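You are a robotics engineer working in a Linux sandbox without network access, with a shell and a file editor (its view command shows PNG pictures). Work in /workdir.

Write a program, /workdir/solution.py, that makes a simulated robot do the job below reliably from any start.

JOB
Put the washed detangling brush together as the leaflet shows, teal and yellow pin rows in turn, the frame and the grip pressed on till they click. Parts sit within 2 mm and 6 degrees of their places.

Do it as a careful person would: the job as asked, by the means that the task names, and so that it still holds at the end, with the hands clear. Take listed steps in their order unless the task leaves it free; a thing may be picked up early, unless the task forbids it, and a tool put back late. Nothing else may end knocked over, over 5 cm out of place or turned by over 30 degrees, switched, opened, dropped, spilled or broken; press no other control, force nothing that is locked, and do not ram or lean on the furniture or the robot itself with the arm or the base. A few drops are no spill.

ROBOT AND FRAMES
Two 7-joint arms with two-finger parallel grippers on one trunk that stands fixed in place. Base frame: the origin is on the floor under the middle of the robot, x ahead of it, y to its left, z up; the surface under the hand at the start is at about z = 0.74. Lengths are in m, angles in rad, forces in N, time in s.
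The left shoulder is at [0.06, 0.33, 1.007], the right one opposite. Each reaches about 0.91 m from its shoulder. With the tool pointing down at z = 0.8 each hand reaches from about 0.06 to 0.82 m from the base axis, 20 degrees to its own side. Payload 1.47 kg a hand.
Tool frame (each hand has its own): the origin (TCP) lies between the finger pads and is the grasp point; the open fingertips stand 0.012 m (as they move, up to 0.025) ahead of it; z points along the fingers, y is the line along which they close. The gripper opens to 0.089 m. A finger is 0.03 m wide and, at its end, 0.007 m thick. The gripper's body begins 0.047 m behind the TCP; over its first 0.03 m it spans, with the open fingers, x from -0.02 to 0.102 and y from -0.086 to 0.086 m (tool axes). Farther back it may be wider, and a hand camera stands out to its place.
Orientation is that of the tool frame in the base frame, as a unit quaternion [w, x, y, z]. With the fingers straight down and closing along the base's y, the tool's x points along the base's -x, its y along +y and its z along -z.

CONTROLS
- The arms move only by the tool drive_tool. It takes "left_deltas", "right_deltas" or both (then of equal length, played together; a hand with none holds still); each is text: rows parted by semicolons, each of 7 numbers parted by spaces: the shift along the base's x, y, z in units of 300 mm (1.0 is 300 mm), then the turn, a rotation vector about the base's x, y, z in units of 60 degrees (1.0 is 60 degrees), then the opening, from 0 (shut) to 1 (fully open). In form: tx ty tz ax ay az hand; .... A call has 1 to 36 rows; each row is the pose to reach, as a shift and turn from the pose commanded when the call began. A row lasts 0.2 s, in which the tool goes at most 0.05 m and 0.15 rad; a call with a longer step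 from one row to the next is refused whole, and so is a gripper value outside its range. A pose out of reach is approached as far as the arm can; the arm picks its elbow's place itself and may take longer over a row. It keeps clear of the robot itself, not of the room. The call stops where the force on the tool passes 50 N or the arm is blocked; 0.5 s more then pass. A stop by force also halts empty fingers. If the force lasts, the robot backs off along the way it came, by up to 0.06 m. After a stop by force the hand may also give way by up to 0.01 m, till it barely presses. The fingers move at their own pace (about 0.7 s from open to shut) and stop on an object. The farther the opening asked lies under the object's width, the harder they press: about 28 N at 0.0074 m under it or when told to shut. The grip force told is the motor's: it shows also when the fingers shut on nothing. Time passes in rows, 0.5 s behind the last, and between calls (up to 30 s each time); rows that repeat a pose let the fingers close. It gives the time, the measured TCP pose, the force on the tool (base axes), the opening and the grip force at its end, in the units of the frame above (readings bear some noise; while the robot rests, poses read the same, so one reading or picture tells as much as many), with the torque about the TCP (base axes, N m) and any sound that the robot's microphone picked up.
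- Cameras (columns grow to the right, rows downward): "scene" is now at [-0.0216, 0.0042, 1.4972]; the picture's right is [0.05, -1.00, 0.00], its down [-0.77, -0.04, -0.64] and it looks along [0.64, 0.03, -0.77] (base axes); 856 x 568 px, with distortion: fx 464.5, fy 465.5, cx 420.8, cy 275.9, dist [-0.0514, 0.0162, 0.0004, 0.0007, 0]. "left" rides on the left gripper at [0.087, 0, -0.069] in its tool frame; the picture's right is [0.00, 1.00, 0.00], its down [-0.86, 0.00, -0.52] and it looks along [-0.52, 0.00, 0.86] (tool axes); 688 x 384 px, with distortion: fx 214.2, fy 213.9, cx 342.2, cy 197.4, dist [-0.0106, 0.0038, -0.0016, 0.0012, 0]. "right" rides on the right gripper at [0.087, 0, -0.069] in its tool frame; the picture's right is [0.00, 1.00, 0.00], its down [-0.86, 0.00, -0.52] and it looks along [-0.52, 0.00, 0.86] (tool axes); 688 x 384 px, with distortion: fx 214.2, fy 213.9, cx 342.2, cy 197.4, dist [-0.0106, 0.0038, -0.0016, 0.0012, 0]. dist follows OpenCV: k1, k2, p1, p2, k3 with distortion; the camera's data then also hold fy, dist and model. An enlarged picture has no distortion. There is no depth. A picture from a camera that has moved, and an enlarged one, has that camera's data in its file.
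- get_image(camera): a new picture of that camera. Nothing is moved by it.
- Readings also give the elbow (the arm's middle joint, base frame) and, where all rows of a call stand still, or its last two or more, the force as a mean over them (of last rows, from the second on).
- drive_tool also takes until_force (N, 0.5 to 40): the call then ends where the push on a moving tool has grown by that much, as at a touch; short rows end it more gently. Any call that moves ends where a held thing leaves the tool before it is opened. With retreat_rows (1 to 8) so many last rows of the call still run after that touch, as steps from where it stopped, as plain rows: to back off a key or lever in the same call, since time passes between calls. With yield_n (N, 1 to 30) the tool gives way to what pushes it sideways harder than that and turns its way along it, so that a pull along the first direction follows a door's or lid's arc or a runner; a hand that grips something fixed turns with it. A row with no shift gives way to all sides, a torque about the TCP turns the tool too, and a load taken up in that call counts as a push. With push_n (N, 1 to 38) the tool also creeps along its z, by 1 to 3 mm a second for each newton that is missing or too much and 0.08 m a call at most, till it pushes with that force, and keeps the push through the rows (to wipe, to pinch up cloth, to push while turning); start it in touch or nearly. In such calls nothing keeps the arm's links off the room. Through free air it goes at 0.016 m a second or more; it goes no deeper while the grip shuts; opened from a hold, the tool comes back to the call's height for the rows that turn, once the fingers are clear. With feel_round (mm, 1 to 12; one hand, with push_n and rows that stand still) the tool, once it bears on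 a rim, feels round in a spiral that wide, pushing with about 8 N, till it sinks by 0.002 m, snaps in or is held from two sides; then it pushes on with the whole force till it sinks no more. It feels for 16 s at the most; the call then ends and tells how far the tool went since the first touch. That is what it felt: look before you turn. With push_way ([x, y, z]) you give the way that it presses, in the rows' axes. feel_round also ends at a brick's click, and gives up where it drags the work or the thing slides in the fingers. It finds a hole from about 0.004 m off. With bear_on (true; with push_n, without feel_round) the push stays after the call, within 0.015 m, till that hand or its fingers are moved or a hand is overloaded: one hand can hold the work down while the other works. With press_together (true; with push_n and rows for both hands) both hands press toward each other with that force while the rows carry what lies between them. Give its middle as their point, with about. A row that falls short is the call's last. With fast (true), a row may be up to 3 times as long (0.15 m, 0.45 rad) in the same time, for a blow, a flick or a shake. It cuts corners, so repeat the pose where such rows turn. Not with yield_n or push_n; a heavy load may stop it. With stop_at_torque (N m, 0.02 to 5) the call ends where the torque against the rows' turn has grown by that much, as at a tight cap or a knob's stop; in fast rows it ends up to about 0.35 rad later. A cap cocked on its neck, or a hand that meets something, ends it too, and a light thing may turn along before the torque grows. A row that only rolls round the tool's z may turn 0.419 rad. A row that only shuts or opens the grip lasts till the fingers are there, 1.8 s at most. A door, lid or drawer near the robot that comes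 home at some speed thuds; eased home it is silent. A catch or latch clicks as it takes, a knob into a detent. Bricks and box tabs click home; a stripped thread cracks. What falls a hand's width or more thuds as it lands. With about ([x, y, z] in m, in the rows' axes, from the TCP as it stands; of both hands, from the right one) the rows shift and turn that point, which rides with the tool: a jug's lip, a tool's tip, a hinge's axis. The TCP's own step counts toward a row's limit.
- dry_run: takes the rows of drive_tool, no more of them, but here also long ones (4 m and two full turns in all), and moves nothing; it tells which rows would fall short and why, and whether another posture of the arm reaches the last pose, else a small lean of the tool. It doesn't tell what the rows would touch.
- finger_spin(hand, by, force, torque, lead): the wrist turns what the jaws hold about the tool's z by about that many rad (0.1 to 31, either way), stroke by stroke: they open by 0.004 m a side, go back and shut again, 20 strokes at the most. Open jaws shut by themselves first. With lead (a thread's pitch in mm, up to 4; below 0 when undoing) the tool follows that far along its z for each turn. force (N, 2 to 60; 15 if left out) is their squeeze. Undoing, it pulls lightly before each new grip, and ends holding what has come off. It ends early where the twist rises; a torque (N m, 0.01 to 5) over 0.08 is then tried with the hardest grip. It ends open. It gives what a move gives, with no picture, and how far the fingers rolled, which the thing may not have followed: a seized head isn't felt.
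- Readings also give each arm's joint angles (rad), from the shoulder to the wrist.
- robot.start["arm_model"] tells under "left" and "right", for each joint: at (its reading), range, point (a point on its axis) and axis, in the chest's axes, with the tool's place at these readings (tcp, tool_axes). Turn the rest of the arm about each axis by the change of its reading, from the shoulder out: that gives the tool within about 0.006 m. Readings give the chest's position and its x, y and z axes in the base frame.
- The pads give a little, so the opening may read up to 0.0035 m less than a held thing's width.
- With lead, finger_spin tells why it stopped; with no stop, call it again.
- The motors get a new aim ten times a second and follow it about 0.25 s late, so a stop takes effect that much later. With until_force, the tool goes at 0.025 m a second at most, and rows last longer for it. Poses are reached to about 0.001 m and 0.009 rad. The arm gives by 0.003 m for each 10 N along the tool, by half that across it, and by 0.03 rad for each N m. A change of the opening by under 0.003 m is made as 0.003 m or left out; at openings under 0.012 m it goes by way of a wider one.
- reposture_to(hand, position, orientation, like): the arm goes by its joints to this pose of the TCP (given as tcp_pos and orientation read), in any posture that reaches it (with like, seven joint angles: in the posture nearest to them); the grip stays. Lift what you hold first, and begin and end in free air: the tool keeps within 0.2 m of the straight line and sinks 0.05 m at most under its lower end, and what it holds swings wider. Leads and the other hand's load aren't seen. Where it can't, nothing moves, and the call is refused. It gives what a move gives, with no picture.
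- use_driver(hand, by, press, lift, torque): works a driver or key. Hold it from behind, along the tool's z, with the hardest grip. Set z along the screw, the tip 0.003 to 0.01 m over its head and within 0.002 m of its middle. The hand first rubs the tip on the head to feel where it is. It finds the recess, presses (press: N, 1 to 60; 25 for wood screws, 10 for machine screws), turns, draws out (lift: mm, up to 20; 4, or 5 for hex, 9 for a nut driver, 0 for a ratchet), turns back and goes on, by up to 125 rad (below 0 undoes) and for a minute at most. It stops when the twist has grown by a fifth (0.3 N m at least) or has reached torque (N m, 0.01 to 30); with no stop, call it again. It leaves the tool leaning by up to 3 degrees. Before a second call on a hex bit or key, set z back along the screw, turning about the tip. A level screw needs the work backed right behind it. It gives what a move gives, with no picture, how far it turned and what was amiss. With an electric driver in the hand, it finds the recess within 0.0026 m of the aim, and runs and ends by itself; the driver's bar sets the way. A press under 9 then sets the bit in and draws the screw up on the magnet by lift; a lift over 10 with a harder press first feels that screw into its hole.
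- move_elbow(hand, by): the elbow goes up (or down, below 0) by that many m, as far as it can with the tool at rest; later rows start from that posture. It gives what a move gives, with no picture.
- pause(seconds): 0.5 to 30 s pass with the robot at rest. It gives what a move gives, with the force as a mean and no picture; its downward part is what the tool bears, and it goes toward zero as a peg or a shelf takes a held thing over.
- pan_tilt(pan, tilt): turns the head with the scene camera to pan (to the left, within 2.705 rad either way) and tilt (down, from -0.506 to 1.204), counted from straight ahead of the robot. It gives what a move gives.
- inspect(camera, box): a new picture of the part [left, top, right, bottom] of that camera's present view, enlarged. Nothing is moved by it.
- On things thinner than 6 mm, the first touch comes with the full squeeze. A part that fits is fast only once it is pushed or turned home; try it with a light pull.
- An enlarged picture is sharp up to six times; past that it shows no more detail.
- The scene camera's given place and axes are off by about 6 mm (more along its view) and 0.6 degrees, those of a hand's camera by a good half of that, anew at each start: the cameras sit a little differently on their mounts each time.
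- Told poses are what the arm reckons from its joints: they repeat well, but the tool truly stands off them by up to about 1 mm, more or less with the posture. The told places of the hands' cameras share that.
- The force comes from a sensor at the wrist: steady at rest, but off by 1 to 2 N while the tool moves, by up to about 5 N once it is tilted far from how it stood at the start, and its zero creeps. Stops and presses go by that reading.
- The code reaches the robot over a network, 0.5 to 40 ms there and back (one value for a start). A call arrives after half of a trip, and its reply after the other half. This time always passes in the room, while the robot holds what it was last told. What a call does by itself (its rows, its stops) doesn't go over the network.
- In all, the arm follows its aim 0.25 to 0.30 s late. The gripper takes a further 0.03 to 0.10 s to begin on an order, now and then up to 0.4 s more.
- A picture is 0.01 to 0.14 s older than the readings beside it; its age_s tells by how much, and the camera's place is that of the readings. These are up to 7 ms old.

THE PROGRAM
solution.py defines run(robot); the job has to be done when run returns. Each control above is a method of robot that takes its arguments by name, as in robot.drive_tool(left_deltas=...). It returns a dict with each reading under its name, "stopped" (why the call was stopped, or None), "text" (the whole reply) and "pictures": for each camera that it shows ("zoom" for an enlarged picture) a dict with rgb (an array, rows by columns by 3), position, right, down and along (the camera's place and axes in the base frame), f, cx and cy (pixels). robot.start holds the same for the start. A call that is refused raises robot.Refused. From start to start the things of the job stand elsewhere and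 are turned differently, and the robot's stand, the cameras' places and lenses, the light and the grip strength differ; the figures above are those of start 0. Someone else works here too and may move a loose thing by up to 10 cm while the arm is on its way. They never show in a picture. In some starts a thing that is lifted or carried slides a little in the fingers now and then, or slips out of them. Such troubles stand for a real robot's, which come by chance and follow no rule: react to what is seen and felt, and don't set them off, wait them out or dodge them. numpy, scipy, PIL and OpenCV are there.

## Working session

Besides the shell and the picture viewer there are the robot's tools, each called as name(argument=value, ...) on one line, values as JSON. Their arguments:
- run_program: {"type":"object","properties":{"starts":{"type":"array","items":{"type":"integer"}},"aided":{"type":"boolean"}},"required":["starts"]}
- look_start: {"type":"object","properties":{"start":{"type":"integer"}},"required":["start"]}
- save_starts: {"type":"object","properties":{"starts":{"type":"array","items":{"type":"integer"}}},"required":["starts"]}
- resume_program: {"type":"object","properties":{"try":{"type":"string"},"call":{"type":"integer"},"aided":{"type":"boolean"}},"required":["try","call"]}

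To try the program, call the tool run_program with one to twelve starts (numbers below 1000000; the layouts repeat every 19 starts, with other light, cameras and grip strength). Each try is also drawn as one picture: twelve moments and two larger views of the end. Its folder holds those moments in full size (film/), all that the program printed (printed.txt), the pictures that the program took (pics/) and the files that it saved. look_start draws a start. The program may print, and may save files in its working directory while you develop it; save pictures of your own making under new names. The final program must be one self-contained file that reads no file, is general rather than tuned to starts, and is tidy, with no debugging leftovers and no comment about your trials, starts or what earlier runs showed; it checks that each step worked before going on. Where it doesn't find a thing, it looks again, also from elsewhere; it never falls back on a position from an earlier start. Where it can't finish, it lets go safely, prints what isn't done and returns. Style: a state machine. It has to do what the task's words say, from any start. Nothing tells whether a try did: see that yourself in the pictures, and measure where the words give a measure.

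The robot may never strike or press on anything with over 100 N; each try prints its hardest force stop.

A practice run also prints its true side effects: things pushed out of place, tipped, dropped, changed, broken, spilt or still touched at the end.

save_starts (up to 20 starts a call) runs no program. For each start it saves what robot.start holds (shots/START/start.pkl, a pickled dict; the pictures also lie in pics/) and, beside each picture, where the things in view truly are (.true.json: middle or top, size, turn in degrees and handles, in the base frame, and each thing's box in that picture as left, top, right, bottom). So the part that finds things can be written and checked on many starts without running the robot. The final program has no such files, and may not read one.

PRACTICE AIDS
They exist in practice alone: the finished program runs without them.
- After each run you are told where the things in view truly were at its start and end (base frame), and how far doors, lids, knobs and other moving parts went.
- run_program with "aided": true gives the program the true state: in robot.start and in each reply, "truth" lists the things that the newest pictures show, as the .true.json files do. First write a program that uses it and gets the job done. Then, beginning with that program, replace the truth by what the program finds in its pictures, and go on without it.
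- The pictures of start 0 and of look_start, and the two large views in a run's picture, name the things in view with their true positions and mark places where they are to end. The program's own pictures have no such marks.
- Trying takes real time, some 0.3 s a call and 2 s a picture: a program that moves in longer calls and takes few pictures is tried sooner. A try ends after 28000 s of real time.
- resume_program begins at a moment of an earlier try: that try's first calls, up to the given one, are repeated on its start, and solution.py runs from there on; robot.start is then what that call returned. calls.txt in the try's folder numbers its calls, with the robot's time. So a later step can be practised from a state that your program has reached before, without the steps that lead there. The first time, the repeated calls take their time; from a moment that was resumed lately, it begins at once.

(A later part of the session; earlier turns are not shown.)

```bash
cd /workdir && cat src/c_hand.py
```

```text
# ---------------------------------------------------------------- hands

OPEN = 0.089
TRAVEL = TABLE + 0.11
REACH = 0.70
ELBOW_LIMIT = -0.48         # an elbow farther to the right than this is tucked in, away from the wall
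FINGER_WIDTH = 0.03
FINGER_STEP = 8 * MM        # this far from its tip a finger gets too thick to go between two rows
BODY = np.array([(-0.02, 0.086, -0.047), (-0.02, -0.086, -0.047), (0.02, 0.086, -0.047), (0.02, -0.086, -0.047),
                 (0.105, 0.035, -0.047), (0.105, -0.035, -0.047), (0.11, 0.035, -0.09), (0.11, -0.035, -0.09),
                 (-0.045, 0.045, -0.15), (-0.045, -0.045, -0.15)])
HEAD = np.array(list(product((-0.07, 0.08), (-0.042, 0.042), (0, 0.03))))      # a box round the brush's head


class Trouble(Exception):
    """A move or a look did not go as it should."""


class OutOfReach(Trouble):
    """A move fell short."""


def tool_yaw(pose):
    """A tool's turn about the vertical; at 0 its camera is on the robot's side."""
    _, _, z, w = Rotation.from_matrix((pose @ DOWN)[:3, :3]).as_quat()
    return 2 * np.arctan2(z, w)


def raised(pose, by):
    return shift(z=by) @ pose


class Hand:
    """One arm with its gripper and its camera."""

    def __init__(self, robot, sign):
        self.robot, self.sign = robot, sign
        self.side = "left" if sign == LEFT else "right"
        self.shoulder = np.array([0.06, 0.33 * self.sign, 1.007])
        self.home = shift(0.52, 0.43 * self.sign, 1.07) @ HALF_TURN @ DOWN
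        self.clicked = False
        self.read(robot.start)
        self.aim, self.opening = self.pose, OPEN
        self.lens = robot.get_image(camera=self.side)["pictures"][self.side]
        self.mount = inverse(self.pose) @ camera_pose(self.lens)
        self.correction = np.eye(4)

    def read(self, reply):
        w, x, y, z = reply[self.side + "_orientation"]
        self.pose = shift(*reply[self.side + "_tcp_pos"])
        self.pose[:3, :3] = Rotation.from_quat([x, y, z, w]).as_matrix()
        self.elbow = reply[self.side + "_elbow"]
        self.gap = reply[self.side + "_finger_gap"]
        self.roll = reply[self.side + "_joint angles"][6]
        self.clicked |= any(word in str(reply.get("heard")) for word in ("snap", "click"))

    def wrist(self, pose):
        """Where the wrist is, seen from the shoulder."""
        return apply(pose, (0, 0, -0.247)) - self.shoulder

    def bearing(self, pose):
        x, y, _ = self.wrist(pose)
        return np.arctan2(y, x)

    def twist(self, pose):
        """About how far a pose turns the last joint from the middle of its range."""
        return wrap(tool_yaw(pose) - self.bearing(pose) - np.pi)

    def strain(self, pose):
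        """Grows from 0 as a pose nears the end of the arm's reach, the trunk, or the end of the last joint's range."""
        x, y, _ = wrist = self.wrist(pose)
        cramped = max(0.0, 0.24 - x) + max(0.0, -self.sign * y - 0.42)
        return (max(0.0, length(wrist) - REACH) / 0.005 + cramped / 0.02
                + max(0.0, abs(self.twist(pose)) - 2.3) ** 2 / 0.1)

    def path(self, target, step):
        """Poses from the last aim to the target, turning the way round that the last joint allows."""
        start = self.aim
        yaw = wrap(tool_yaw(target) - tool_yaw(start))
        if abs(yaw) > 0.5:
            now = self.sign * self.roll + wrap(self.twist(start) - self.sign * self.roll)
            wanted = self.twist(target) - now + self.bearing(target) - self.bearing(start)
            yaw = wanted + wrap(yaw - wanted)
        way, rest = (target - start)[:3, 3], six_of(inverse(turn(z=yaw) @ start) @ target)[3:]
        count = int(max(length(way) / step, (abs(yaw) + length(rest)) / 0.14)) + 1
        return [shift(*start[:3, 3] + way * k) @ turn(z=yaw * k) @ shift(*-start[:3, 3]) @ start @ turn(*rest * k)
                for k in np.arange(1, count + 1) / count]

    def drive(self, poses, **options):
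        """Plays the poses; tells why they were stopped, if they were."""
        while poses:
            rows = []
            for pose in poses[:36]:
                rotation = six_of(pose @ inverse(self.aim))[3:]
                if rows and length(rotation) > 2.9:
                    break
                rows.append([*(pose - self.aim)[:3, 3] / 0.3, *rotation / (60 * DEG), self.opening / OPEN])
            text = ";".join(" ".join("%.6f" % value for value in row) for row in rows)
            reply = self.robot.drive_tool(**{self.side + "_deltas": text}, **options)
            self.read(reply)
            self.aim, poses = poses[len(rows) - 1], poses[len(rows):]
            if reply["stopped"]:
                self.aim = self.pose
                return reply["stopped"]
        return None

    def error(self, target):
        return apart(self.pose, target)

    def move(self, target, step=0.04):
        """Goes through free air. What stays off the target shows how far the arm's own aim is from ours."""
        for _ in range(3):
            stop = self.drive(self.path(target, step))
            if stop and not (self.opening and "left the tool" in stop):
                raise Trouble(stop)
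            if self.error(target) < 1.5 * MM:
                self.aim = target @ motion(0.25 * six_of(inverse(target) @ self.pose))
                return
            self.aim = self.pose
        if self.error(target) > 3 * MM:
            raise OutOfReach("the %s hand does not get there" % self.side)

    def travel(self, target):
        """Goes to the target by a way that passes above everything on the table."""
        if self.elbow[1] < ELBOW_LIMIT:
            self.read(self.robot.move_elbow(hand=self.side, by=0.2))
            self.aim = self.pose
        here, there = self.aim[2, 3], target[2, 3]
        if length((target - self.aim)[:2, 3]) > 0.025 or abs(wrap(tool_yaw(target) - tool_yaw(self.aim))) > 0.35:
            if here < TRAVEL - 0.01:
                self.move(raised(self.aim, TRAVEL - here), 0.02)
            if there < TRAVEL - 0.01:
                self.move(raised(target, TRAVEL - there))
        self.move(target, 0.04 if there > TRAVEL - 0.01 else 0.02)

    @property
    def parked(self):
        return self.error(self.home) < 0.02

    def park(self):
        if not self.parked:
            self.travel(self.home)

    def feel(self, target, force, step=1.5 * MM):
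        """Goes to the target until it meets something with that force; tells whether it did."""
        return bool(self.drive(self.path(target, step), until_force=force))

    def set_opening(self, opening):
        if opening != self.opening:
            self.opening = opening
            self.drive([self.aim])

    def viewing(self, point, distance, yaw, pitch=0.0):
        """A pose with the camera looking at a point; yaw and pitch count from the way out from the shoulder."""
        outward = np.arctan2(*(point - self.shoulder)[1::-1])
        tool = turn(z=outward) @ turn(y=-pitch) @ turn(z=yaw) @ DOWN
        return shift(*point - apply(tool @ self.mount, (0, 0, distance))) @ tool

    def fingers(self):
        return fingers_shape(self.gap), self.pose

    def fingertips(self):
        """Points all over the ends of both fingers."""
        return apply(self.pose, [(x, k * (self.gap / 2 + y), tip_reach(self.gap)) for k in (-1, 1)
                                 for x in np.linspace(-0.014, 0.014, 10) for y in (1.5 * MM, 5.5 * MM)])

    def look(self, points):
        """An enlarged view of the points."""
        box = box_around(self.lens, self.pose @ self.mount @ self.correction, points)
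        picture = self.robot.inspect(camera=self.side, box=box)["pictures"]["zoom"]
        return View(picture, self.correction, [self.fingers()])

    def calibrate(self, back):
        """Finds how the camera truly sits, from views of the brush back on the table; returns the back's pose."""
        views = []
        for yaw, distance in ((90, 0.21), (90, 0.145), (180, 0.145), (180, 0.21), (270, 0.21), (270, 0.145)):
            self.travel(self.viewing(apply(back, (0, 0, 0)), distance, yaw * DEG))
            view = self.look(apply(back, HEAD) if views else BACK.corners(back, 0.02))
            if views:
                found = [measure(view, BACK, back, Slack(4, 6, 2, 1.5))]
            else:
                found = detect(view, BACK, back[:3, 3])
            if not found or not found[0].good:
                return None
            back = found[0].pose
            views.append((view.told, view.to_camera @ back))

        def back_at(x):
            return shift(x[6], x[7], TABLE) @ turn(z=x[8])

        def misfit(x):
            errors = [six_of(inverse(back_at(x)) @ told @ motion(x[:6]) @ seen) / MM
                      * (1, 1, 1 if seen[2, 3] < 0.17 else 0.2, 0.02, 0.02, 0.05) for told, seen in views]
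            return np.r_[np.ravel(errors), x[:6] * 30]

        start = np.r_[six_of(self.correction), back[:2, 3], heading(back)]
        result = least_squares(misfit, start, loss="soft_l1", f_scale=0.5, x_scale=0.01)
        if np.abs(result.fun).max() > 1.5:
            return None
        self.correction = motion(result.x[:6])
        return back_at(result.x)


class Grasp:
    """A way to take a part from above.

    attitude: how the part lies under the tool; yaw: the tool's, from the part's length; pitch: the tool's lean;
    aside: how far the fingers are off their usual place; bite: how far down from the part's top they reach.
    """

    def __init__(self, kind, attitude, yaw, pitch=0.0, aside=0.0, bite=None):
        by_ends, bite = abs(np.sin(yaw)) > 0.5, bite or kind.bite
        if by_ends:
            along = aside - (kind.height / 2 + 6 * MM if kind in ROWS else 0)
        else:
            along = aside + kind.grasp_x * (np.cos(yaw) if kind is BACK else 1)
        frame = turn(z=-yaw) @ attitude @ shift(*-kind.shape.middle)
        x, _, z = apply(frame, kind.shape.points).T
        top = z[abs(x - along) < FINGER_WIDTH / 2].max(initial=z.min())
        level = max(top - bite, z.min() - 0.5 * MM) + FINGER_WIDTH / 2 * abs(np.sin(pitch))
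        to_tips = inverse(shift(along, 0, level) @ DOWN @ turn(y=pitch)) @ frame
        x, y, z = apply(to_tips, kind.shape.points).T
        between = (abs(x) < FINGER_WIDTH / 2) & (z < 0)
        y, depth = (y[between], -z[between]) if between.any() else np.zeros((2, 1))

        self.pitch, self.bite, self.width = pitch, top - level, np.ptp(y)
        self.held = shift(0, -(y.min() + y.max()) / 2, tip_reach(self.width)) @ to_tips     # the part, from the tool
        self.hold = min(depth[abs(y - side) < 0.5 * MM].max() for side in (y.min(), y.max()))
        self.room = 9 * MM      # how far the fingers stand off each side as they come down
        self.upright = lean(attitude) < 1 * DEG and not by_ends and aside == 0 and bite == kind.bite
        flat = abs(attitude[2, 1]) > 0.96 or (kind is GRIP and attitude[2, 2] < -0.96)
        self.passable = by_ends and flat and pitch == aside == 0 and self.held[0, 2] < 0.5
        on_edge = not by_ends and abs(attitude[2, 1]) < 0.1 and lean(attitude) > 35 * DEG
        self.laid = turn(x=30 * DEG * on_edge) @ attitude       # how to set it down, so that it comes to lie flat

    @property
    def opening(self):
        return min(self.width + 2 * self.room, OPEN)

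    def fills(self, gap):
        """Whether fingers that stop at this gap hold the part, and nothing else."""
        least = max(min(0.75 * self.width, self.width - 3.5 * MM), 1 * MM)
        return least < gap < max(1.08 * self.width, self.width + 1.3 * MM)

    def tool(self, part):
        return part @ inverse(self.held)

    def in_the_way(self, part, points, margin=0.0):
        """The tool's y of those points that the fingers meet, higher than the margin, as they come down and shut."""
        x, y, z = apply(inverse(self.tool(part)), points).T
        height = tip_reach(self.width) - z
        outer = self.opening / 2 + np.where(height > FINGER_STEP, 16 * MM, 8 * MM)
        return y[(height > margin) & (abs(x) < FINGER_WIDTH / 2 + 1 * MM) & (abs(y) > self.width / 2) & (abs(y) < outer)]

    def fit_in(self, part, points):
        """Chooses how wide to open the fingers among the points; tells how cramped that is."""
        costs = {}
        for self.room in np.array([9, 4, 1.5]) * MM:
            costs[self.room] = 2 * MM / self.room + np.sqrt(len(self.in_the_way(part, points)))
        self.room = min(costs, key=costs.get)
        return costs[self.room]


def nearest_rest(pose, up=UP):
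    """The attitude, rolled by whole quarter turns, that is nearest to a part's."""
    _, y, z = up @ pose[:3, :3]
    return turn(x=round(np.arctan2(y, z) / (np.pi / 2)) * np.pi / 2)


def grasps(kind, pose):
    """The ways to take a part that lies like this. A small one may be taken wherever it offers a hold."""
    rest, as_it_lies, (x, y, z) = nearest_rest(pose), inverse(levelled(pose)) @ pose, pose[2, :3]
    ways, options = [], []
    if kind not in SMALL or lean(as_it_lies @ inverse(rest)) < 22 * DEG:
        ways += [(rest, 0)]
        options += [Grasp(kind, rest, yaw, pitch * DEG) for yaw in (0, np.pi) for pitch in range(-24, 25, 6)]
    if kind in SMALL:
        ways += [(as_it_lies, 90)] + [(turn(y=np.arctan2(-x, z)), 0)] * int(abs(y) < 0.65 and z < 0.98)
        options += [Grasp(kind, attitude, (yaw + flip) * DEG, pitch * DEG, aside * MM, bite * MM)
                    for attitude, yaw in ways for flip in (0, 180) for pitch in (0, -12, 12, -24, 24)
                    for aside in (sorted(range(-36, 45, 4), key=abs) if kind in ROWS else (0,))
                    for bite in ((10, 30) if yaw else (10, 6))]
    return [grasp for grasp in options if grasp.hold > 3.5 * MM]
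```

```bash
cd /workdir && sed -n 1,300p src/d_job.py
```

```text
# ---------------------------------------------------------------- the job

SITE = (0.38, 0.0)
SPARE_PLACES = {LEFT: (0.40, 0.28), RIGHT: (0.40, -0.17)}
PAD_SEAT = shift(z=8 * MM)
HOVER = 0.045
NEAR = 0.03
TRIES = 20
PUSHES = (30, 40, 40, None)     # the forces to try for a click; the last is the arm's own limit


class Step:
    """A part and its seat, given in the frame of the back."""

    def __init__(self, kind, seat, words):
        self.kind, self.seat, self.words = kind, seat, words
        self.base = PAD if kind in ROWS else BACK
        self.tries = self.pushes = 0
        self.misses = []                        # tool poses at which the fingers did not get the part
        self.placed = False                     # whether the seat may hold its part already
        self.loose = kind in (FRAME, GRIP)      # till it has clicked


def leaflet():
    def row(kind, slot):
        seat = shift((slot - 4) * SLOT_PITCH * MM, 0, 11 * MM) @ turn(z=np.pi / 2)
        return Step(kind, seat, "%s in slot %d" % (kind.name, slot))

    return [Step(BACK, np.eye(4), "brush back laid out"), Step(PAD, PAD_SEAT, "pad in the back"),
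            *[row(TEAL_ROW, slot) for slot in (1, 3, 5, 7)], *[row(YELLOW_ROW, slot) for slot in (2, 4, 6)],
            Step(FRAME, shift(z=15 * MM), "frame pressed on"),
            Step(GRIP, shift(RECESS_X * MM, 0, 8 * MM), "grip pressed in")]


def square(middle, reach):
    return middle + [(x, y, 0) for x in (-reach, reach) for y in (-reach, reach)]


def nearest_twin(kind, pose, model):
    """Of a symmetrical part's two equal poses, the one that is turned most like the model."""
    return pose @ HALF_TURN if kind is not BACK and pose[:3, 0] @ model[:3, 0] < 0 else pose


def offset_from(kind, pose, seat):
    """A part's shift and turn from its seat."""
    return six_of(inverse(seat) @ nearest_twin(kind, pose, seat))


def sits_at(kind, pose, seat):
    offset = offset_from(kind, pose, seat)
    play = 8 * DEG if kind in ROWS else 5 * DEG
    return length(offset[:2]) < 2 * MM and abs(offset[2]) < 3 * MM and length(offset[3:]) < play


class Job:
    """The state machine. Each state is a method that returns the next one."""

    def __init__(self, robot):
        self.robot = robot
        self.hands = {sign: Hand(robot, sign) for sign in (LEFT, RIGHT)}
        self.hand = self.hands[LEFT]
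        self.todo, self.done = leaflet(), []
        self.survey = None
        self.site = None        # where the back is laid
        self.brush = None       # the back's pose
        self.part = None        # the pose of the part of this step, while it lies somewhere
        self.grasp = None       # how the working hand holds it, while it does
        self.exact = False      # whether it has been measured from two sides
        self.obstacles = np.empty((0, 3))       # points near it that are in the fingers' way
        self.way = None                         # the shift that would get it clear of them
        self.leads = {step.kind: [] for step in self.todo}      # places to look for each kind
        self.spares = {step.kind: [] for step in self.todo}     # poses of further parts that were seen

    def run(self):
        state = self.find
        while state:
            try:
                state = state()
            except (Trouble, self.robot.Refused):
                state = self.retry(self.recover)
        self.leave()

    def retry(self, state):
        """The state to go on with after a setback, as long as this step has tries left."""
        self.step.tries += 1
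        return state if self.step.tries < TRIES else None

    def leave(self):
        """Lays down what is held, clears the hands away and tells what is left to do."""
        actions = [self.put_aside, self.release] if self.grasp else []
        for action in actions + [self.hand.park, self.other_hand.park]:
            with suppress(Trouble, self.robot.Refused):
                action()
        missing = [step.words + " (no click heard)" for step in self.done if step.loose] + [step.words for step in self.todo]
        if missing:
            print("Not done: " + "; ".join(missing))

    # ---- what is known

    @property
    def step(self):
        return self.todo[0]

    @property
    def kind(self):
        return self.step.kind

    @property
    def other_hand(self):
        return self.hands[-self.hand.sign]

    def carried(self):
        """What is on the back so far, in its frame."""
        return [(step.kind.shape, step.seat) for step in self.done + self.todo if step.placed]

    def assembly(self, without=None):
        """The brush as far as it is built."""
        return [(step.kind.shape, self.brush @ step.seat) for step in self.done if step is not without]

    def in_hand(self):
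        return [(self.kind.shape, self.hand.pose @ self.grasp.held)] if self.grasp else []

    def known(self, kind):
        """The things that are not to be taken for a loose part of this kind."""
        return self.in_hand() + ([] if kind is BACK else self.assembly())

    def use(self, hand):
        self.hand = hand
        self.other_hand.park()

    def awkwardness(self, hand, tool):
        return hand.strain(tool) + self.survey.overreach(apply(tool, BODY)) / 0.01

    def spare_place(self, side):
        """Bare table on one side of the brush, for laying a part down or passing it on."""
        brush = [apply(self.brush, (x, 0, 0)) for x in np.arange(-0.05, 0.17, 0.03)]
        return self.survey.free_place(SPARE_PLACES[side], [(0, 0)], 0.07, brush)

    # ---- looking

    def take_survey(self):
        for hand in self.hands.values():
            hand.park()
        self.robot.pan_tilt(pan=0.2, tilt=0.88)
        self.survey = Survey(View(self.robot.inspect(camera="scene", box=[80, 60, 776, 520])["pictures"]["zoom"]))
        if self.site is None:
            xy = self.survey.free_place(SITE, [(0, y) for y in (-0.04, 0.05, 0.15)], 0.07)
            self.site = shift(*xy, TABLE) @ turn(z=np.pi / 2)

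    def places_to_search(self, kind):
        """Where the part was last seen, where the head camera sees its like, and then the whole table."""
        leads = self.leads[kind]
        last = leads[0] if leads else np.array([0.5, 0.2 * kind.side, BOARD])
        grid = [np.array([x, y, BOARD]) for x in (0.36, 0.54, 0.72) for y in np.arange(-0.4, 0.65, 0.2)]
        while leads:
            yield leads.pop(0)
        self.take_survey()
        for place in self.survey.spots(kind, self.known(kind))[:5] + sorted(grid, key=lambda p: length(p - last)):
            leads.append(place)
            while leads:
                yield leads.pop(0)

    def go_to_see(self, kind, place, distance=0.22, yaws=(180, 135, 225, 90, 270, 50, 310)):
        """Brings a hand's camera over a place; tells whether that could be done."""
        hands = [self.hand] if self.grasp else [self.hands[kind.side], self.hands[-kind.side]]
        options = [(hand, hand.viewing(place, distance, yaw * DEG, pitch * DEG), order + pitch / 15)
                   for order, hand in zip((0, 4), hands) for pitch in (0, 12, 24, 36) for yaw in yaws]
        hand, tool, _ = min(options, key=lambda o: self.awkwardness(*o[:2]) + o[2])
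        if self.awkwardness(hand, tool) > 6:
            return False
        self.use(hand)
        if not self.grasp:
            hand.opening = OPEN
        try:
            hand.travel(tool)
        except OutOfReach:
            pass
        return True

    def search(self, kind):
        """The sightings of a kind at the first place that has any."""
        visited = []
        for place in self.places_to_search(kind):
            if any(length((place - p)[:2]) < 0.04 for p in visited) or not self.go_to_see(kind, place):
                continue
            visited.append(place)
            if self.done and kind is not BACK and length(place - BACK.middle(self.brush)) < 0.13:
                self.measure_brush(self.hand.look(BACK.corners(self.brush, 0.01)), BACK, [])
            view = self.hand.look(square(place, 0.15))
            found = spots(view, kind, self.known(kind), place[:2] - 0.2, place[:2] + 0.2, 1.5 * MM)
            for spot in sorted(found[:4 if kind.colour else 1], key=lambda p: length(p - place))[:2]:
                self.exact = kind in SMALL and (self.step.tries > 0 or len(visited) > 1)
                reach = 0.6 * length(kind.shape.size) + 0.015
                sightings = self.sight_twice(kind, spot) if self.exact else self.sight(kind, square(spot, reach))
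                if sightings:
                    return sightings
                if kind.colour and len(visited) < 30:
                    self.leads[kind].append(spot)
        return []

    def loose(self, sightings):
        """The sightings without those of rows that are in their slots."""
        return [s for s in sightings if not any(step.kind is s.kind and sits_at(s.kind, s.pose, self.brush @ step.seat)
                                                for step in self.done if step.kind in ROWS)]

    def sight(self, kind, points):
        """The loose parts of a kind in a view of the points, the nearest to their middle first."""
        view, middle = self.hand.look(points), np.mean(points, 0)
        sightings = detect(view, kind, middle, self.known(kind), self.carried() if kind is BACK else (), self.step.tries > 0)
        return sorted(self.loose(sightings), key=lambda s: length(kind.middle(s.pose) - middle))

    def sight_twice(self, kind, place):
        """The loose part at a place, however it lies, from two sides."""
        views = []
        for yaws in ((130, 105, 80, 150), (230, 255, 280, 210)):
            if not self.go_to_see(kind, place, 0.17, yaws):
                return []
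            views.append(self.hand.look(square(place, 0.6 * length(kind.shape.size) + 0.025)))
        return self.loose(examine(views, kind, place, self.known(kind)))

    def measure_brush(self, view, base, others):
        """Brings the brush's pose up to date from its back or its pad; tells whether it is there."""
        step = next(step for step in self.done if step.kind is base)
        guess = levelled(shift(z=TABLE - self.brush[2, 3]) @ self.brush) @ step.seat
        sighting = measure(view, base, guess, Slack(1, 2.5, 2, 0.4), self.assembly(without=step) + others)
        if sighting.good:
            self.brush = sighting.pose @ inverse(step.seat)
        return sighting.good

    def is_seated(self, view, step):
        """Whether a view shows a step's part in its seat. Rows stand too close to tell by edges, so their colour counts."""
        seat = self.brush @ step.seat
        others = self.assembly(without=step) + [(self.kind.shape, self.brush @ self.step.seat)] * (step is not self.step)
        if step.kind in ROWS:
            return fit(view, step.kind, seat, Slack(1, 0.6, 1, 1.5), others, 1.0).cover > 0.85
        sighting = measure(view, step.kind, seat, Slack(2, 1.6, 3, 3), others)
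        return sighting.good and sits_at(step.kind, sighting.pose, seat)

    # ---- handling

    def holds(self):
        return self.grasp.fills(self.hand.gap)

    def surroundings(self):
        """Points on the things next to this step's part."""
        points = np.vstack([self.obstacles, *[apply(pose, shape.points) for shape, pose in self.assembly()]])
        return points[length(points - self.kind.middle(self.part), axis=1) < 0.07]

    def choose_grasp(self):
        """The hand and the grasp that suit the part as it lies."""
        points = self.surroundings()

        def grasp_cost(grasp):
            missed = sum(apart(pose, grasp.tool(self.part)) < 6 * MM for pose in self.step.misses)
            return (grasp.fit_in(self.part, points) + abs(grasp.pitch) / (8 * DEG) + max(0, 4 - grasp.hold / (2 * MM))
                    + 3 * missed - 6 * grasp.upright - 2 * grasp.passable)

        def arm_cost(hand, tool):
            hover = tool @ shift(z=-HOVER)
            return (max(self.awkwardness(hand, tool), self.awkwardness(hand, hover)) + 0.1 * abs(hand.twist(tool))
                    + 4 * (hand.sign != self.kind.side) + 0.7 * (hand.error(hover) > NEAR))

        least, best = np.inf, None
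        for cost, grasp in sorted(((grasp_cost(g), g) for g in grasps(self.kind, self.part)), key=lambda o: o[0]):
            for hand in self.hands.values():
                total = cost + arm_cost(hand, grasp.tool(self.part)) if cost < least else np.inf
                if total < least:
                    least, best = total, (hand, grasp)
        if best is None:
            raise Trouble("the part offers no hold")
        return best

    def clearing(self, grasp):
        """How far from a grasp the fingertips are still clear above the part and what is next to it."""
        tool = grasp.tool(self.part)
        tops = [self.kind.corners(self.part)] + [apply(pose, shape.vertices) for shape, pose in self.assembly()]
        x, y, z = apply(inverse(tool), np.vstack(tops)).T
        near = (abs(x) < 0.06) & (abs(y) < grasp.opening / 2 + 0.016)
        return max(grasp.bite, tip_reach(grasp.width) - z[near].min(initial=1)) + 6 * MM

    def seat(self):
        """Where the held part belongs, turned the way that suits the arm."""
        seat = self.brush @ self.step.seat
        return min((seat, seat @ HALF_TURN), key=lambda s: abs(self.hand.twist(self.grasp.tool(s))))

    def reach_over(self, top):
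        """Brings the fingertips just above this step's part, whose top is given; returns the tool's pose in touch."""
        hand = self.hand
        hand.opening = 0.046 if self.kind is FRAME else 0.0
        tools = [raised(pose, tip_reach(hand.opening)) @ DOWN for pose in (top, top @ HALF_TURN)]
        tool = min(tools, key=lambda tool: abs(hand.twist(tool)))
        hand.travel(raised(tool, 0.04))
        hand.move(raised(tool, 6 * MM), 0.008)
        return tool

    def put_aside(self):
        """Sets the held part down on bare table; one that lies on its side, the way round that suits a hand-over."""
        hand, kind, grasp = self.hand, self.kind, self.grasp
```

```bash
cd /workdir && sed -n 300,570p src/d_job.py
```

```text
        hand, kind, grasp = self.hand, self.kind, self.grasp
        if kind is BACK:
            self.part = self.site
        else:
            place = self.spare_place(hand.sign)
            options = [kind.resting(grasp.laid, yaw * DEG, place, TABLE) for yaw in (0, 90, 180, 270)]
            self.part = min(options, key=lambda p: 6 * p[1, 2] * hand.sign + abs(p[1, 0]) + hand.strain(grasp.tool(p))
                            + abs(hand.twist(grasp.tool(p))) / 2)
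        tool = grasp.tool(self.part)
        hand.travel(raised(tool, 0.02))
        hand.feel(raised(tool, -8 * MM), 4)

    def release(self, by=0.02):
        """Opens the fingers by so much and draws them back."""
        self.hand.set_opening(min(self.hand.gap + by, OPEN))
        self.grasp = None
        self.hand.move(self.hand.aim @ shift(z=-0.025), 0.008)

    def look_again(self, place):
        """The state that seeks this step's part anew, beginning at a place."""
        self.leads[self.kind], self.spares[self.kind] = [place], []
        return self.retry(self.find)

    # ---- states

    def find(self):
        kind = self.kind
        if self.step.placed:
            return self.check
        self.obstacles = np.empty((0, 3))
        if self.spares[kind]:
            self.part, self.exact = self.spares[kind].pop(0), False
            return self.pick
        sightings = self.search(kind)
        if not sightings:
            return None
        self.part = sightings[0].pose
        if kind in ROWS:
            self.obstacles = bumps(sightings[0].view, kind, self.part)
        return self.pick

    def find_brush(self):
        self.leads[BACK] = [BACK.middle(self.brush)]
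        sightings = self.search(BACK)
        if not sightings:
            return None
        self.brush = sightings[0].pose
        return self.retry(self.carry if self.grasp else self.find)

    def pick(self):
        kind = self.kind
        if kind is not BACK and sits_at(kind, self.part, self.brush @ self.step.seat):
            self.step.placed = True
            return self.press
        hand, grasp = self.choose_grasp()
        self.use(hand)
        met = grasp.in_the_way(self.part, self.surroundings(), 2.5 * MM)
        if len(met) > 8 and kind not in ROWS:
            self.way = -0.02 * np.sign(met.mean()) * unit(grasp.tool(self.part)[:2, 1])
            return self.nudge
        hand.opening = OPEN
        hand.travel(grasp.tool(self.part) @ shift(z=-HOVER))
        self.leads[kind] = [kind.middle(self.part)]
        if not self.exact:
            sightings = self.sight(kind, kind.corners(self.part, 0.012))
            if not sightings:
                return self.retry(self.find)
            self.part, self.spares[kind] = sightings[0].pose, [s.pose for s in sightings[1:] if s.good]
            hand, grasp = self.choose_grasp()
            if hand.error(grasp.tool(self.part) @ shift(z=-HOVER)) > NEAR:
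                return self.retry(self.pick)
        hand.opening = grasp.opening
        hand.move(grasp.tool(self.part) @ shift(z=-min(self.clearing(grasp), HOVER)), 0.012)
        view = hand.look(kind.corners(self.part, 0.008))
        sighting = measure(view, kind, self.part, Slack(0.3, 1, 1, 0.3) if self.exact else Slack(1.5, 2, 2, 1.5), self.assembly())
        if not sighting.likely or length(kind.middle(sighting.pose) - kind.middle(self.part)) > 3 * MM:
            return self.look_again(kind.middle(self.part))
        self.part = sighting.pose
        if kind is BACK:
            self.part = view.moved_along_sight(self.part[:3, 3], TABLE - kind.corners(self.part)[:, 2].min()) @ self.part
        tool = grasp.tool(self.part)
        if hand.feel(tool, 6) and hand.error(tool) > 2.5 * MM:
            self.obstacles = np.vstack([self.obstacles, hand.fingertips()])
            hand.move(tool @ shift(z=-HOVER), 0.012)
            return self.retry(self.pick)
        hand.set_opening(0.0)
        self.grasp = grasp
        grasp.held = inverse(hand.pose) @ self.part
        if not self.holds():
            self.step.misses.append(tool)
            return self.let_go
        hand.move(raised(hand.aim, 0.02), 0.005)
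        return self.carry

    def nudge(self):
        """Slides a part by its top, away from what keeps a finger off its side."""
        hand, kind = self.hand, self.kind
        middle, top = kind.middle(self.part), kind.corners(self.part)[:, 2].max()
        tool = self.reach_over(shift(*middle[:2], top) @ turn(z=heading(self.part)))
        if hand.feel(raised(tool, -0.02), 4):
            hand.drive([hand.aim] * 3 + hand.path(shift(*self.way) @ hand.aim, 2 * MM), push_n=5)
            hand.aim = hand.pose
        hand.move(raised(hand.aim, 0.02), 0.008)
        return self.look_again(middle + [*self.way, 0])

    def carry(self):
        if not self.holds():
            return self.let_go
        if self.kind is not BACK and self.grasp.upright:
            return self.align
        return self.hand_over if self.grasp.passable else self.lay_down

    def lay_down(self):
        self.put_aside()
        if not self.holds():
            return self.let_go
        self.release()
        return self.calibrate if self.kind is BACK else self.look_again(self.kind.middle(self.part))

    def let_go(self):
        self.release(5 * MM)
        return self.look_again(np.r_[self.hand.pose[:2, 3], BOARD])

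    def calibrate(self):
        for hand in (self.hand, self.other_hand):
            self.use(hand)
            hand.set_opening(OPEN)
            self.brush = hand.calibrate(self.part)
            if self.brush is None:
                return self.look_again(BACK.middle(self.part))
        return self.next_step

    def hand_over(self):
        giver, taker, kind = self.hand, self.other_hand, self.kind
        tool = turn(x=-giver.sign * np.pi / 4) @ turn(z=-giver.sign * np.pi / 2) @ DOWN
        tool = shift(*np.r_[self.spare_place(LEFT), TABLE + 0.09] - kind.middle(tool @ self.grasp.held)) @ tool
        giver.travel(tool)
        if not self.holds():
            return self.let_go
        part = giver.pose @ self.grasp.held
        options = [Grasp(kind, nearest_rest(part, -tool[:3, 0]), yaw) for yaw in (0, np.pi)]
        grasp = min(options, key=lambda g: abs(taker.twist(g.tool(part))))
        taker.set_opening(grasp.width + 0.04)
        taker.travel(grasp.tool(part) @ shift(z=-0.08))
        taker.move(grasp.tool(part) @ shift(z=-0.035), 0.015)
        view = taker.look(kind.corners(part, 0.012))
        sighting = measure(view, kind, part, Slack(1.5, 3, 8, 1.5, tool[:3, 1]), [giver.fingers()])
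        if not sighting.good:
            raise Trouble("the part is not seen in the other hand")
        target = grasp.tool(sighting.pose)
        taker.opening = grasp.width + 0.012
        taker.move(target @ shift(z=-grasp.bite - 4 * MM), 0.01)
        if taker.feel(target, 5):
            raise Trouble("the fingers meet something")
        taker.set_opening(0.0)
        if not grasp.fills(taker.gap):
            raise Trouble("the other hand has not got the part")
        grasp.held = inverse(taker.pose) @ sighting.pose
        self.hand, self.grasp = taker, grasp
        giver.set_opening(min(giver.gap + 0.014, OPEN))
        giver.move(giver.aim @ shift(z=-0.065), 0.012)
        giver.park()
        return self.carry

    def align(self):
        hand, kind, grasp = self.hand, self.kind, self.grasp
        held = grasp.held
        hand.travel(grasp.tool(raised(self.seat(), 0.06)))
        for height in (0.038, kind.depth + 5 * MM):
            seat = self.seat()
            if not self.holds() or hand.feel(grasp.tool(raised(seat, height)), 7, 5 * MM):
                return self.withdraw
            part = hand.pose @ held
            base = self.step.base.corners(self.brush) if kind is not GRIP else kind.corners(seat, 0.02)
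            view = hand.look(np.vstack([kind.corners(part, 0.006), base]))
            still, slid = (measure(view, kind, part, Slack(0.7, across, about, 0.7, hand.pose[:3, 1]), self.assembly())
                           for across, about in ((0.5, 0.7), (3, 6)))
            rise = (kind.middle(slid.pose) - kind.middle(still.pose))[2]
            sighting = slid if slid.score > still.score + 0.08 and rise < 1.5 * MM else still
            if not sighting.likely:
                return self.lay_down
            grasp.held = inverse(hand.pose) @ sighting.pose
            if not self.measure_brush(view, self.step.base, self.in_hand()):
                return self.find_brush
        return self.insert

    def insert(self):
        hand, kind, grasp, seat = self.hand, self.kind, self.grasp, self.seat()
        hand.move(grasp.tool(raised(seat, kind.depth + 2 * MM)), 0.005)
        end = grasp.tool(seat)
        if kind is YELLOW_ROW:
            end[2, 3] = seat[2, 3] + TEAL_ROW.height - FINGER_STEP + tip_reach(hand.gap)
        hand.clicked = False
        hand.feel(raised(end, -2 * MM), 8)
        self.step.loose &= not hand.clicked
        if hand.pose[2, 3] - end[2, 3] > (1.5 * MM if kind is YELLOW_ROW else kind.depth - 1 * MM):
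            return self.withdraw
        self.step.placed = True
        self.release(4 * MM if kind in ROWS else 0.012)
        return self.check

    def withdraw(self):
        """Lifts a part that has met something, to aim anew or to take it afresh. A row's slot may be taken."""
        if not self.holds():
            return self.let_go
        self.hand.move(raised(self.hand.aim, 0.012), 0.005)
        if self.step.tries % 2 == 0:
            return self.retry(self.align)
        self.step.placed = self.kind in ROWS
        return self.lay_down

    def check(self):
        """Looks whether the part sits in its place and, with a row, whether the earlier rows still do."""
        hand, kind, step = self.hand, self.kind, self.step
        doubtful = [step] + [earlier for earlier in self.done if earlier.kind in ROWS and kind in ROWS]
        box = BACK.corners(self.brush, 6 * MM) if kind in (FRAME, GRIP) else apply(self.brush, HEAD)
        found = False
        for yaw in (180, 90, 270):
            hand.opening = OPEN
            hand.travel(hand.viewing(box.mean(0), 0.17, yaw * DEG))
            view = hand.look(box)
            if self.measure_brush(view, BACK, [(kind.shape, self.brush @ step.seat)]):
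                found, doubtful = True, [each for each in doubtful if not self.is_seated(view, each)]
            if not doubtful:
                return self.press
        if not found:
            return self.find_brush
        if step not in doubtful:
            self.done.append(self.todo.pop(0))
        self.todo[:0] = [each for each in doubtful if each is not step]
        self.done = [each for each in self.done if each not in doubtful]
        self.step.placed = False
        return self.look_again(self.kind.middle(self.brush @ self.step.seat))

    def press(self):
        """Presses a part that has to click, harder each time."""
        hand, kind, step = self.hand, self.kind, self.step
        if not step.loose or step.pushes == len(PUSHES):
            return self.next_step
        tool = self.reach_over(self.brush @ step.seat @ shift(z=kind.height))
        force, step.pushes, hand.clicked = PUSHES[step.pushes], step.pushes + 1, False
        hand.drive(hand.path(raised(tool, -0.029), 1 * MM), **{"until_force": force} if force else {})
        step.loose = not hand.clicked
        hand.move(raised(hand.aim, 0.025), 0.008)
        return self.check

    def next_step(self):
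        self.done.append(self.todo.pop(0))
        return self.find if self.todo else None

    def recover(self):
        """Draws the hands back after a move that went wrong."""
        hand, other = self.hand, self.other_hand
        if not other.parked:
            other.set_opening(min(max(other.opening, other.gap + 0.012), OPEN))
            other.drive(other.path(other.aim @ shift(z=-0.06), 0.012))
            other.park()
        if self.grasp and not self.holds():
            return self.let_go
        hand.drive(hand.path(raised(hand.aim, 0.03), 0.01))
        if self.grasp:
            return self.carry if self.step.tries % 3 else self.lay_down
        return self.find


def run(robot):
    Job(robot).run()
```

```bash
cd /workdir && cat src/z_dev.py; cat devlib.py; cat lg.sh; cat summ.py
```

```text
# ================================================================ DEV ONLY
ONLY = ONLY_LIST
DROP = DROP_LIST
CAP = 1700 if DROP else 1100
import pickle, os, time, functools, traceback
_log = open("log.txt", "w") if os.path.basename(os.getcwd())[:3].isdigit() else open("/tmp/log.txt", "w")
np.set_printoptions(precision=1, suppress=True, linewidth=250)
_G = dict(n=0, view=None, fits=[], truth=None, job=None, t=0, depth=0)
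_NAMES = {"brush back": "brush back", "slotted pad": "slotted pad", "teal pin row": "long pin row", "yellow pin row": "short pin row", "frame": "grey frame", "handle grip": "handle grip"}
_KINDS = [BACK, PAD, TEAL_ROW, YELLOW_ROW, FRAME, GRIP]
def say(*a):
    print(*a, file=_log, flush=True)
def _flush():
    v = _G["view"]
    if v is None: return
    im = np.clip(v.image[..., ::-1] * 1.4, 0, 255).astype(np.uint8).copy()
    cs, _ = cv2.findContours(v.paint(v.fingers).astype(np.uint8), cv2.RETR_LIST, cv2.CHAIN_APPROX_SIMPLE)
    cv2.drawContours(im, cs, -1, (255, 100, 0), 1)
    for s, others in _G["fits"]:
        P = s.kind.shape.points[v.edge_points(s.kind.shape, s.pose, others)]
        for u in v.pixels(apply(s.pose, P)): cv2.circle(im, tuple(int(a) for a in np.clip(u, -999, 999) * 16), 8, (0, 0, 255) if s.good else (255, 0, 255), -1, cv2.LINE_AA, 4)
    cv2.putText(im, "%d %s" % (v.n, v.label), (4, 16), 0, 0.55, (255, 255, 255), 1, cv2.LINE_AA)
    os.makedirs("ov", exist_ok=True); cv2.imwrite("ov/%03d.jpg" % v.n, im)
    pickle.dump(dict(picture=v.picture, correction=inverse(v.told) @ v.pose, fingers=v.finger_args, calls=v.calls, truth=v.truth, label=v.label), open("ov/%03d.pkl" % v.n, "wb"))
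    _G["view"], _G["fits"] = None, []
def _pack(x):
    if isinstance(x, Kind): return ("KIND", _KINDS.index(x))
    if isinstance(x, Shape):
        k = [k for k in _KINDS if k.shape is x]
        return ("SHAPE", _KINDS.index(k[0])) if k else ("FINGERS", x.gap)
    if isinstance(x, Slack): return ("SLACK", x.along, x.across, x.about, x.off, x.axis)
    if isinstance(x, (list, tuple)): return [_pack(i) for i in x]
    return x
_fs = fingers_shape
def fingers_shape(gap):
    s = _fs(gap); s.gap = gap; return s
_vi = View.__init__
def _view_init(self, picture, correction=np.eye(4), fingers=()):
    _flush(); _vi(self, picture, correction, fingers)
    _G["n"] += 1; self.n, self.picture, self.calls, self.truth, self.label = _G["n"], picture, [], _G["truth"], _G.get("label", "")
    self.finger_args = _pack(list(fingers)); _G["view"] = self
View.__init__ = _view_init
def _desc(s):
    text = "%s %s y%.1f l%.1f s%.2f c%.2f" % (s.kind.name, s.kind.middle(s.pose) * 1e3, heading(s.pose) / DEG, lean(s.pose) / DEG, s.support, s.cover)
    T = [t for t in _G["truth"] or [] if t["name"] == _NAMES[s.kind.name]]
    if T:
        d = s.kind.middle(s.pose) - [t["centre"] for t in T]; i = length(d, axis=1).argmin(); text += " err %s tilt %s" % (d[i] * 1e3, T[i]["tilt"])
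    return text + ("" if s.good else " BAD")
def _wrap_vision(name, others_at):
    f = globals()[name]
    def g(views, *a, **k):
        _G["depth"] += 1
        try: r = f(views, *a, **k)
        finally: _G["depth"] -= 1
        view = np.atleast_1d(views)[-1]
        if not _G["depth"]:
            view.calls.append((name, _pack(a), k)); others = a[others_at] if len(a) > others_at else ()
            for s in (r if isinstance(r, list) else [r]):
                say("      v%d %s %s" % (view.n, name, _desc(s)))
                if view is _G["view"]: _G["fits"].append((s, others))
            if r == []: say("      v%d %s %s: none" % (view.n, name, a[0].name))
        return r
    globals()[name] = g
_wrap_vision("fit", 3); _wrap_vision("measure", 3); _wrap_vision("detect", 2); _wrap_vision("examine", 2)
_feel = Hand.feel
def _feel2(self, target, force, *a, **k):
    r = _feel(self, target, force, *a, **k)
    say("      feel %s %gN -> %s short %s gap %.1f" % (self.side, force, r, (self.pose - target)[:3, 3] * 1e3, self.gap * 1e3)); return r
Hand.feel = _feel2
_cal = Hand.calibrate
def _cal2(self, back):
    r = _cal(self, back); c = six_of(self.correction)
    say("      calib", self.side, c[:3] * 1e3, (c[3:] / DEG).round(2).tolist(), None if r is None else (r[:3, 3] * 1e3, round(heading(r) / DEG, 2)), "res %.2f" % _G.get("res", -1)); return r
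Hand.calibrate = _cal2
_lsq = least_squares
def least_squares(*a, **k):
    r = _lsq(*a, **k); _G["res"] = np.abs(r.fun).max(); return r
def _links(start, d, side):
    m = start["arm_model"][side]; T = np.eye(4); out = []
    for p, a, q0, q in zip(m["point"], m["axis"], m["at"], d[side + "_joint angles"]):
        out.append(apply(T, p)); T = T @ shift(*p) @ turn(*np.multiply(a, q - q0)) @ shift(*-np.array(p))
    P = np.array(out) + [0, 0, 1.007]
    return np.vstack([P[2:], [P[4] - 0.3425 * _axis_pose(start, d, side)[:3, 2]]])
def _axis_pose(start, d, side):
    m = start["arm_model"][side]; T = np.eye(4)
    for p, a, q0, q in list(zip(m["point"], m["axis"], m["at"], d[side + "_joint angles"]))[:4]:
        T = T @ shift(*p) @ turn(*np.multiply(a, q - q0)) @ shift(*-np.array(p))
    R = np.eye(4); R[:3, 2] = T[:3, :3] @ m["axis"][4]; return R
class _Robot:
    def __init__(self, robot): self._r = robot; self.start = robot.start; self.Refused = robot.Refused; self.count = 0
    def __getattr__(self, name):
        def call(**k):
            self.count += 1; _G["call"] = self.count
            d = getattr(self._r, name)(**k)
            if d.get("pictures"): _G["truth"] = d.get("truth")
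            _G["t"] = d.get("t", _G["t"])
            if "right_joint angles" in d:
                y = _links(self.start, d, "right")[:, 1].min(); _G["y"] = y
                if y < _G.get("ymin", (0,))[0]: _G["ymin"] = (round(float(y), 3), self.count, _G.get("label", "")[:16])
            extra = [l for l in d["text"].split("\n") if not l.startswith(("left_", "right_", "chest", "head", "t:", "left joints", "right joints")) and "changed by as much" not in l and not l.startswith(("stops so far", "hardest press"))]
            if extra and name not in ("inspect", "get_image"): say("      >>", " | ".join(extra)[:300])
            return d
        return call
def _wrap_state(name):
    f = getattr(Job, name)
    def g(self):
        h = self.hand; _G["label"] = "%s %s" % (name, self.step.words if self.todo else "")
        say("%5.0f c%d %s [%s] try %s %s gap %.1f" % (_G["t"], _G.get("call", 0), name.upper(), self.step.words if self.todo else "", self.step.tries if self.todo else "", h.side, h.gap * 1e3))
        if _G["t"] > CAP and name not in ("let_go",): say("      !! time cap"); return None
        try: return f(self)
        except Exception as e:
            say("      !!", type(e).__name__, e)
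            if not isinstance(e, Trouble): traceback.print_exc(file=_log); _log.flush()
            raise
    g.__name__ = name; setattr(Job, name, g)
for _name in STATE_NAMES:
    _wrap_state(_name)
_choose = Job.choose_grasp
def _choose2(self):
    hand, g = _choose(self); t = g.tool(self.part)
    say("      grasp %s %s w%.0f room %.1f pitch %.0f held %s awk %.1f way %d hold %.1f" % (hand.side, "upright" if g.upright else "passable" if g.passable else "other", g.width * 1e3, g.room * 1e3, g.pitch / DEG, g.held[:3, 3] * 1e3, self.awkwardness(hand, t), len(g.in_the_way(self.part, self.surroundings())), g.hold * 1e3))
    return hand, g
Job.choose_grasp = _choose2
if DROP:
    _align = Job.align
    def _align2(self):
        step, hand = self.step, self.hand
        rng = _G.setdefault("rng", np.random.default_rng(abs(hash(os.getcwd())) % 2 ** 32))
        if step.kind.name.split()[-1] in DROP and step.tries < 3 and not getattr(step, "dropped", 0) and self.holds():
            step.dropped = 1; u = rng.random(); target = self.grasp.tool(raised(self.seat(), 0.038))
            top = raised(target, max(0, TRAVEL - target[2, 3]))
            if u < 0.65:
                hand.move(raised(hand.aim, max(0.001, TRAVEL - hand.aim[2, 3]) * (1 if u > 0.1 else rng.random())), 0.02)
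                poses = hand.path(top, 0.04); k = int(rng.integers(0, max(1, len(poses) - 2))) if u > 0.1 else 0
                hand.drive(poses[:k]); poses = poses[k:k + 3] if u > 0.1 else [raised(hand.aim, 0.01)]
            else:
                hand.travel(shift(*rng.normal(0, 0.008, 2)) @ (top if u < 0.85 else target)); poses = [raised(hand.aim, -0.004)]
            say("      >> DROP u=%.2f at %s" % (u, hand.pose[:3, 3] * 1e3))
            hand.opening = min(hand.gap + 0.008, OPEN); hand.drive(poses); hand.set_opening(0.0)
            raise Trouble("dropped on purpose")
        return _align(self)
    Job.align = _align2
def _judge(job):
    T = _G["truth"] or []; B = [t for t in T if t["name"] == "brush back"]
    if not B: return
    back = shift(*B[0]["centre"]) @ turn(z=B[0]["yaw"] * DEG) @ shift(*-BACK.shape.middle); out = []
    for s in leaflet()[1:]:
        want = s.kind.middle(back @ s.seat); C = [t for t in T if t["name"] == _NAMES[s.kind.name]]
        if not C: out.append("%s unseen" % s.words); continue
        t = min(C, key=lambda t: length(t["centre"] - want)); d = (t["centre"] - want) * 1e3
        if length(d[:2]) > 2.2 or not -1.2 < d[2] < 0.7 or t["tilt"] > 4: out.append("%s off %s tilt %s" % (s.words, d, t["tilt"]))
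    say("JUDGE", out or "all in place")
def run(robot):
    t0 = time.process_time()
    try:
        job = _G["job"] = Job(_Robot(robot))
        if ONLY: job.todo = [s for s in job.todo if s.kind.name.split()[-1] in ONLY]
        job.run()
        _G["truth"] = job.robot.inspect(camera="scene", box=[200, 200, 650, 500]).get("truth"); _judge(job)
        say('END todo', [s.words for s in job.todo])
    finally:
        _flush(); say("ELBOW", _G.get("ymin")); say("cpu %.0f" % (time.process_time() - t0))
import pickle,time,glob,json,sys
exec(''.join(open('/workdir/src/'+f).read() for f in ('a_shapes.py','b_vision.py','c_hand.py','d_job.py')))
np.set_printoptions(precision=2,suppress=True,linewidth=200)
NAMES={'brush back':BACK,'slotted pad':PAD,'long pin row':TEAL_ROW,'short pin row':YELLOW_ROW,'grey frame':FRAME,'handle grip':GRIP}
KINDS=[BACK,PAD,TEAL_ROW,YELLOW_ROW,FRAME,GRIP]
def unpack(x):
    if isinstance(x,tuple):
        if x[0]=='KIND': return KINDS[x[1]]
        if x[0]=='SHAPE': return KINDS[x[1]].shape
        if x[0]=='FINGERS': return fingers_shape(x[1])
        if x[0]=='SLACK': return Slack(*x[1:])
    if isinstance(x,list): return [unpack(i) for i in x]
    return x
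def load(run,n):
    d=pickle.load(open(glob.glob(f'/workdir/runs/{run}*/ov/{n:03d}.pkl')[0] if not str(run).startswith('/') else run,'rb'))
    v=View(d['picture'],d['correction'],unpack(d['fingers'])); v.truth=d['truth']; v.label=d['label']; v.raw=d['picture']['rgb']
    v.calls=[(name,unpack(a),k) for name,a,k in d['calls']]
    return v
def redo(v,i=0):
    name,a,k=v.calls[i]; r=globals()[name](v,*a,**k); others=a[2 if name=='detect' else 3] if len(a)>(2 if name=='detect' else 3) else ()
    return (r if isinstance(r,list) else [r]),others
def overlay(view,sights,others=(),sc=1,gain=1.4,crop=None):
    im=cv2.resize(np.clip(view.raw[...,::-1]*gain,0,255).astype(np.uint8),None,fx=sc,fy=sc,interpolation=cv2.INTER_CUBIC)
    cs,_=cv2.findContours(view.paint(view.fingers).astype(np.uint8),cv2.RETR_LIST,cv2.CHAIN_APPROX_SIMPLE)
    cv2.drawContours(im,[(c*sc).astype(np.int32) for c in cs],-1,(255,100,0),1)
    for s in sights:
        P=s.kind.shape.points[view.edge_points(s.kind.shape,s.pose,others)]
        for u in view.pixels(apply(s.pose,P)): cv2.circle(im,tuple(int(a) for a in ((u+0.5)*sc-0.5)*16),8,(0,0,255),-1,cv2.LINE_AA,4)
    if crop is not None: im=im[int(crop[1]*sc):int(crop[3]*sc),int(crop[0]*sc):int(crop[2]*sc)]
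    return im
def sheet(ims,cols,out='/workdir/pics/a.png'):
    h=max(i.shape[0] for i in ims); w=max(i.shape[1] for i in ims); rows=-(-len(ims)//cols); S=np.zeros((rows*h,cols*w,3),np.uint8)
    for k,i in enumerate(ims): S[k//cols*h:k//cols*h+i.shape[0],k%cols*w:k%cols*w+i.shape[1]]=i
    cv2.imwrite(out,S)
def truth_of(v,kind): return [t for t in v.truth or [] if NAMES.get(t['name']) is kind]
def desc(s,v=None):
    e=''
    if v is not None and truth_of(v,s.kind):
        d=s.kind.middle(s.pose)-[t['centre'] for t in truth_of(v,s.kind)]; e=' err %s'%(d[length(d,axis=1).argmin()]*1e3).round(1)
    return '%s %s y%.1f l%.1f s%.2f c%.2f%s'%(s.kind.name,(s.kind.middle(s.pose)*1e3).round(1),heading(s.pose)/DEG,lean(s.pose)/DEG,s.support,s.cover,e)
#!/bin/sh
# lg.sh run from to : compact log
sed -n "$2,$3p" runs/$1/log.txt | grep -v "measure brush\|measure slotted\|!! Trouble\| CARRY \|NEXT_STEP\| RECOVER \|feel .* False\|${4:-@@@}" | sed 's/yellow pin row/Y/g; s/teal pin row/T/g; s/ in slot//; s/the commanded pose is now the measured one//; s/  */ /g; s/\[ /[/g; s/stopped in //; s/ right / R /; s/ left / L /' | cut -c1-115
import sys,glob,re
for d in sorted(glob.glob('/workdir/runs/%s_start*'%sys.argv[1]),key=lambda d:int(d.split('start')[-1])):
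    try: L=open(d+'/log.txt').read().split('\n')
    except FileNotFoundError: print(d,'no log'); continue
    st=[(i,re.match(r'\s*(\d+) c(\d+) (\w+) \[(.*)\] try (\d*)',l)) for i,l in enumerate(L)]; st=[(i,m) for i,m in st if m]
    print('==',d.split('/')[-1],'t',st[-1][1][1],'|',' '.join(l[:130] for l in L if l.startswith(('END','JUDGE','ELBOW'))),'| snaps',sum('heard: snap' in l for l in L))
    seen={}; n=0
    for (i,a),(j,b) in zip(st,st[1:]):
        ev=[l.strip()[:90] for l in L[i:j] if ('!!' in l and 'stopped in' not in l) or ('>>' in l and 'heard: snap' not in l and '>> hardest' not in l)]
        key=(a[3],a[4],b[3],str(ev)[:12])
        if not ((a[4]==b[4] and a[5]!=b[5]) or ev): continue
        seen[key]=seen.get(key,0)+1
        if seen[key]<=2:
            n+=1
            if n<=int((sys.argv+[14])[2]): print(('   L%d c%s %s [%s] -> %s %s '%(i+1,a[2],a[3],a[4].replace('pin row in slot ','')[:9],b[3],b[5])+'; '.join(ev).replace('the commanded pose is now the measured one','').replace('stopped in ',''))[:150])
    if n>int((sys.argv+[14])[2]): print('   ... %d more'%(n-int((sys.argv+[14])[2])))
```

```bash
cd /workdir && cat t10.py | head -30; nproc; free -g | head -2; grep -c "examine" runs/021*/log.txt runs/019*/log.txt runs/018*/log.txt
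```

```text
from devlib import *
ims=[]
for n in map(int,sys.argv[2:]):
    v=load(sys.argv[1],n); kind=YELLOW_ROW if 'yellow' in v.label else TEAL_ROW
    im=v.raw[...,::-1].copy(); cs,_=cv2.findContours(v.masks[kind.colour].astype(np.uint8),cv2.RETR_LIST,cv2.CHAIN_APPROX_SIMPLE); cv2.drawContours(im,cs,-1,(0,0,255),1)
    ims.append(cv2.resize(im,None,fx=0.8,fy=0.8))
sheet(ims,2)
2
               total        used        free      shared  buff/cache   available
Mem:               3           0           3           0           0           3
runs/021_start10/log.txt:0
runs/021_start13/log.txt:19
runs/021_start15/log.txt:65
runs/021_start18/log.txt:38
runs/019_start11/log.txt:1
runs/019_start13/log.txt:2
runs/019_start14/log.txt:1
runs/019_start16/log.txt:5
runs/019_start18/log.txt:3
runs/019_start6/log.txt:1
runs/018_start2/log.txt:3
runs/018_start6/log.txt:69
```

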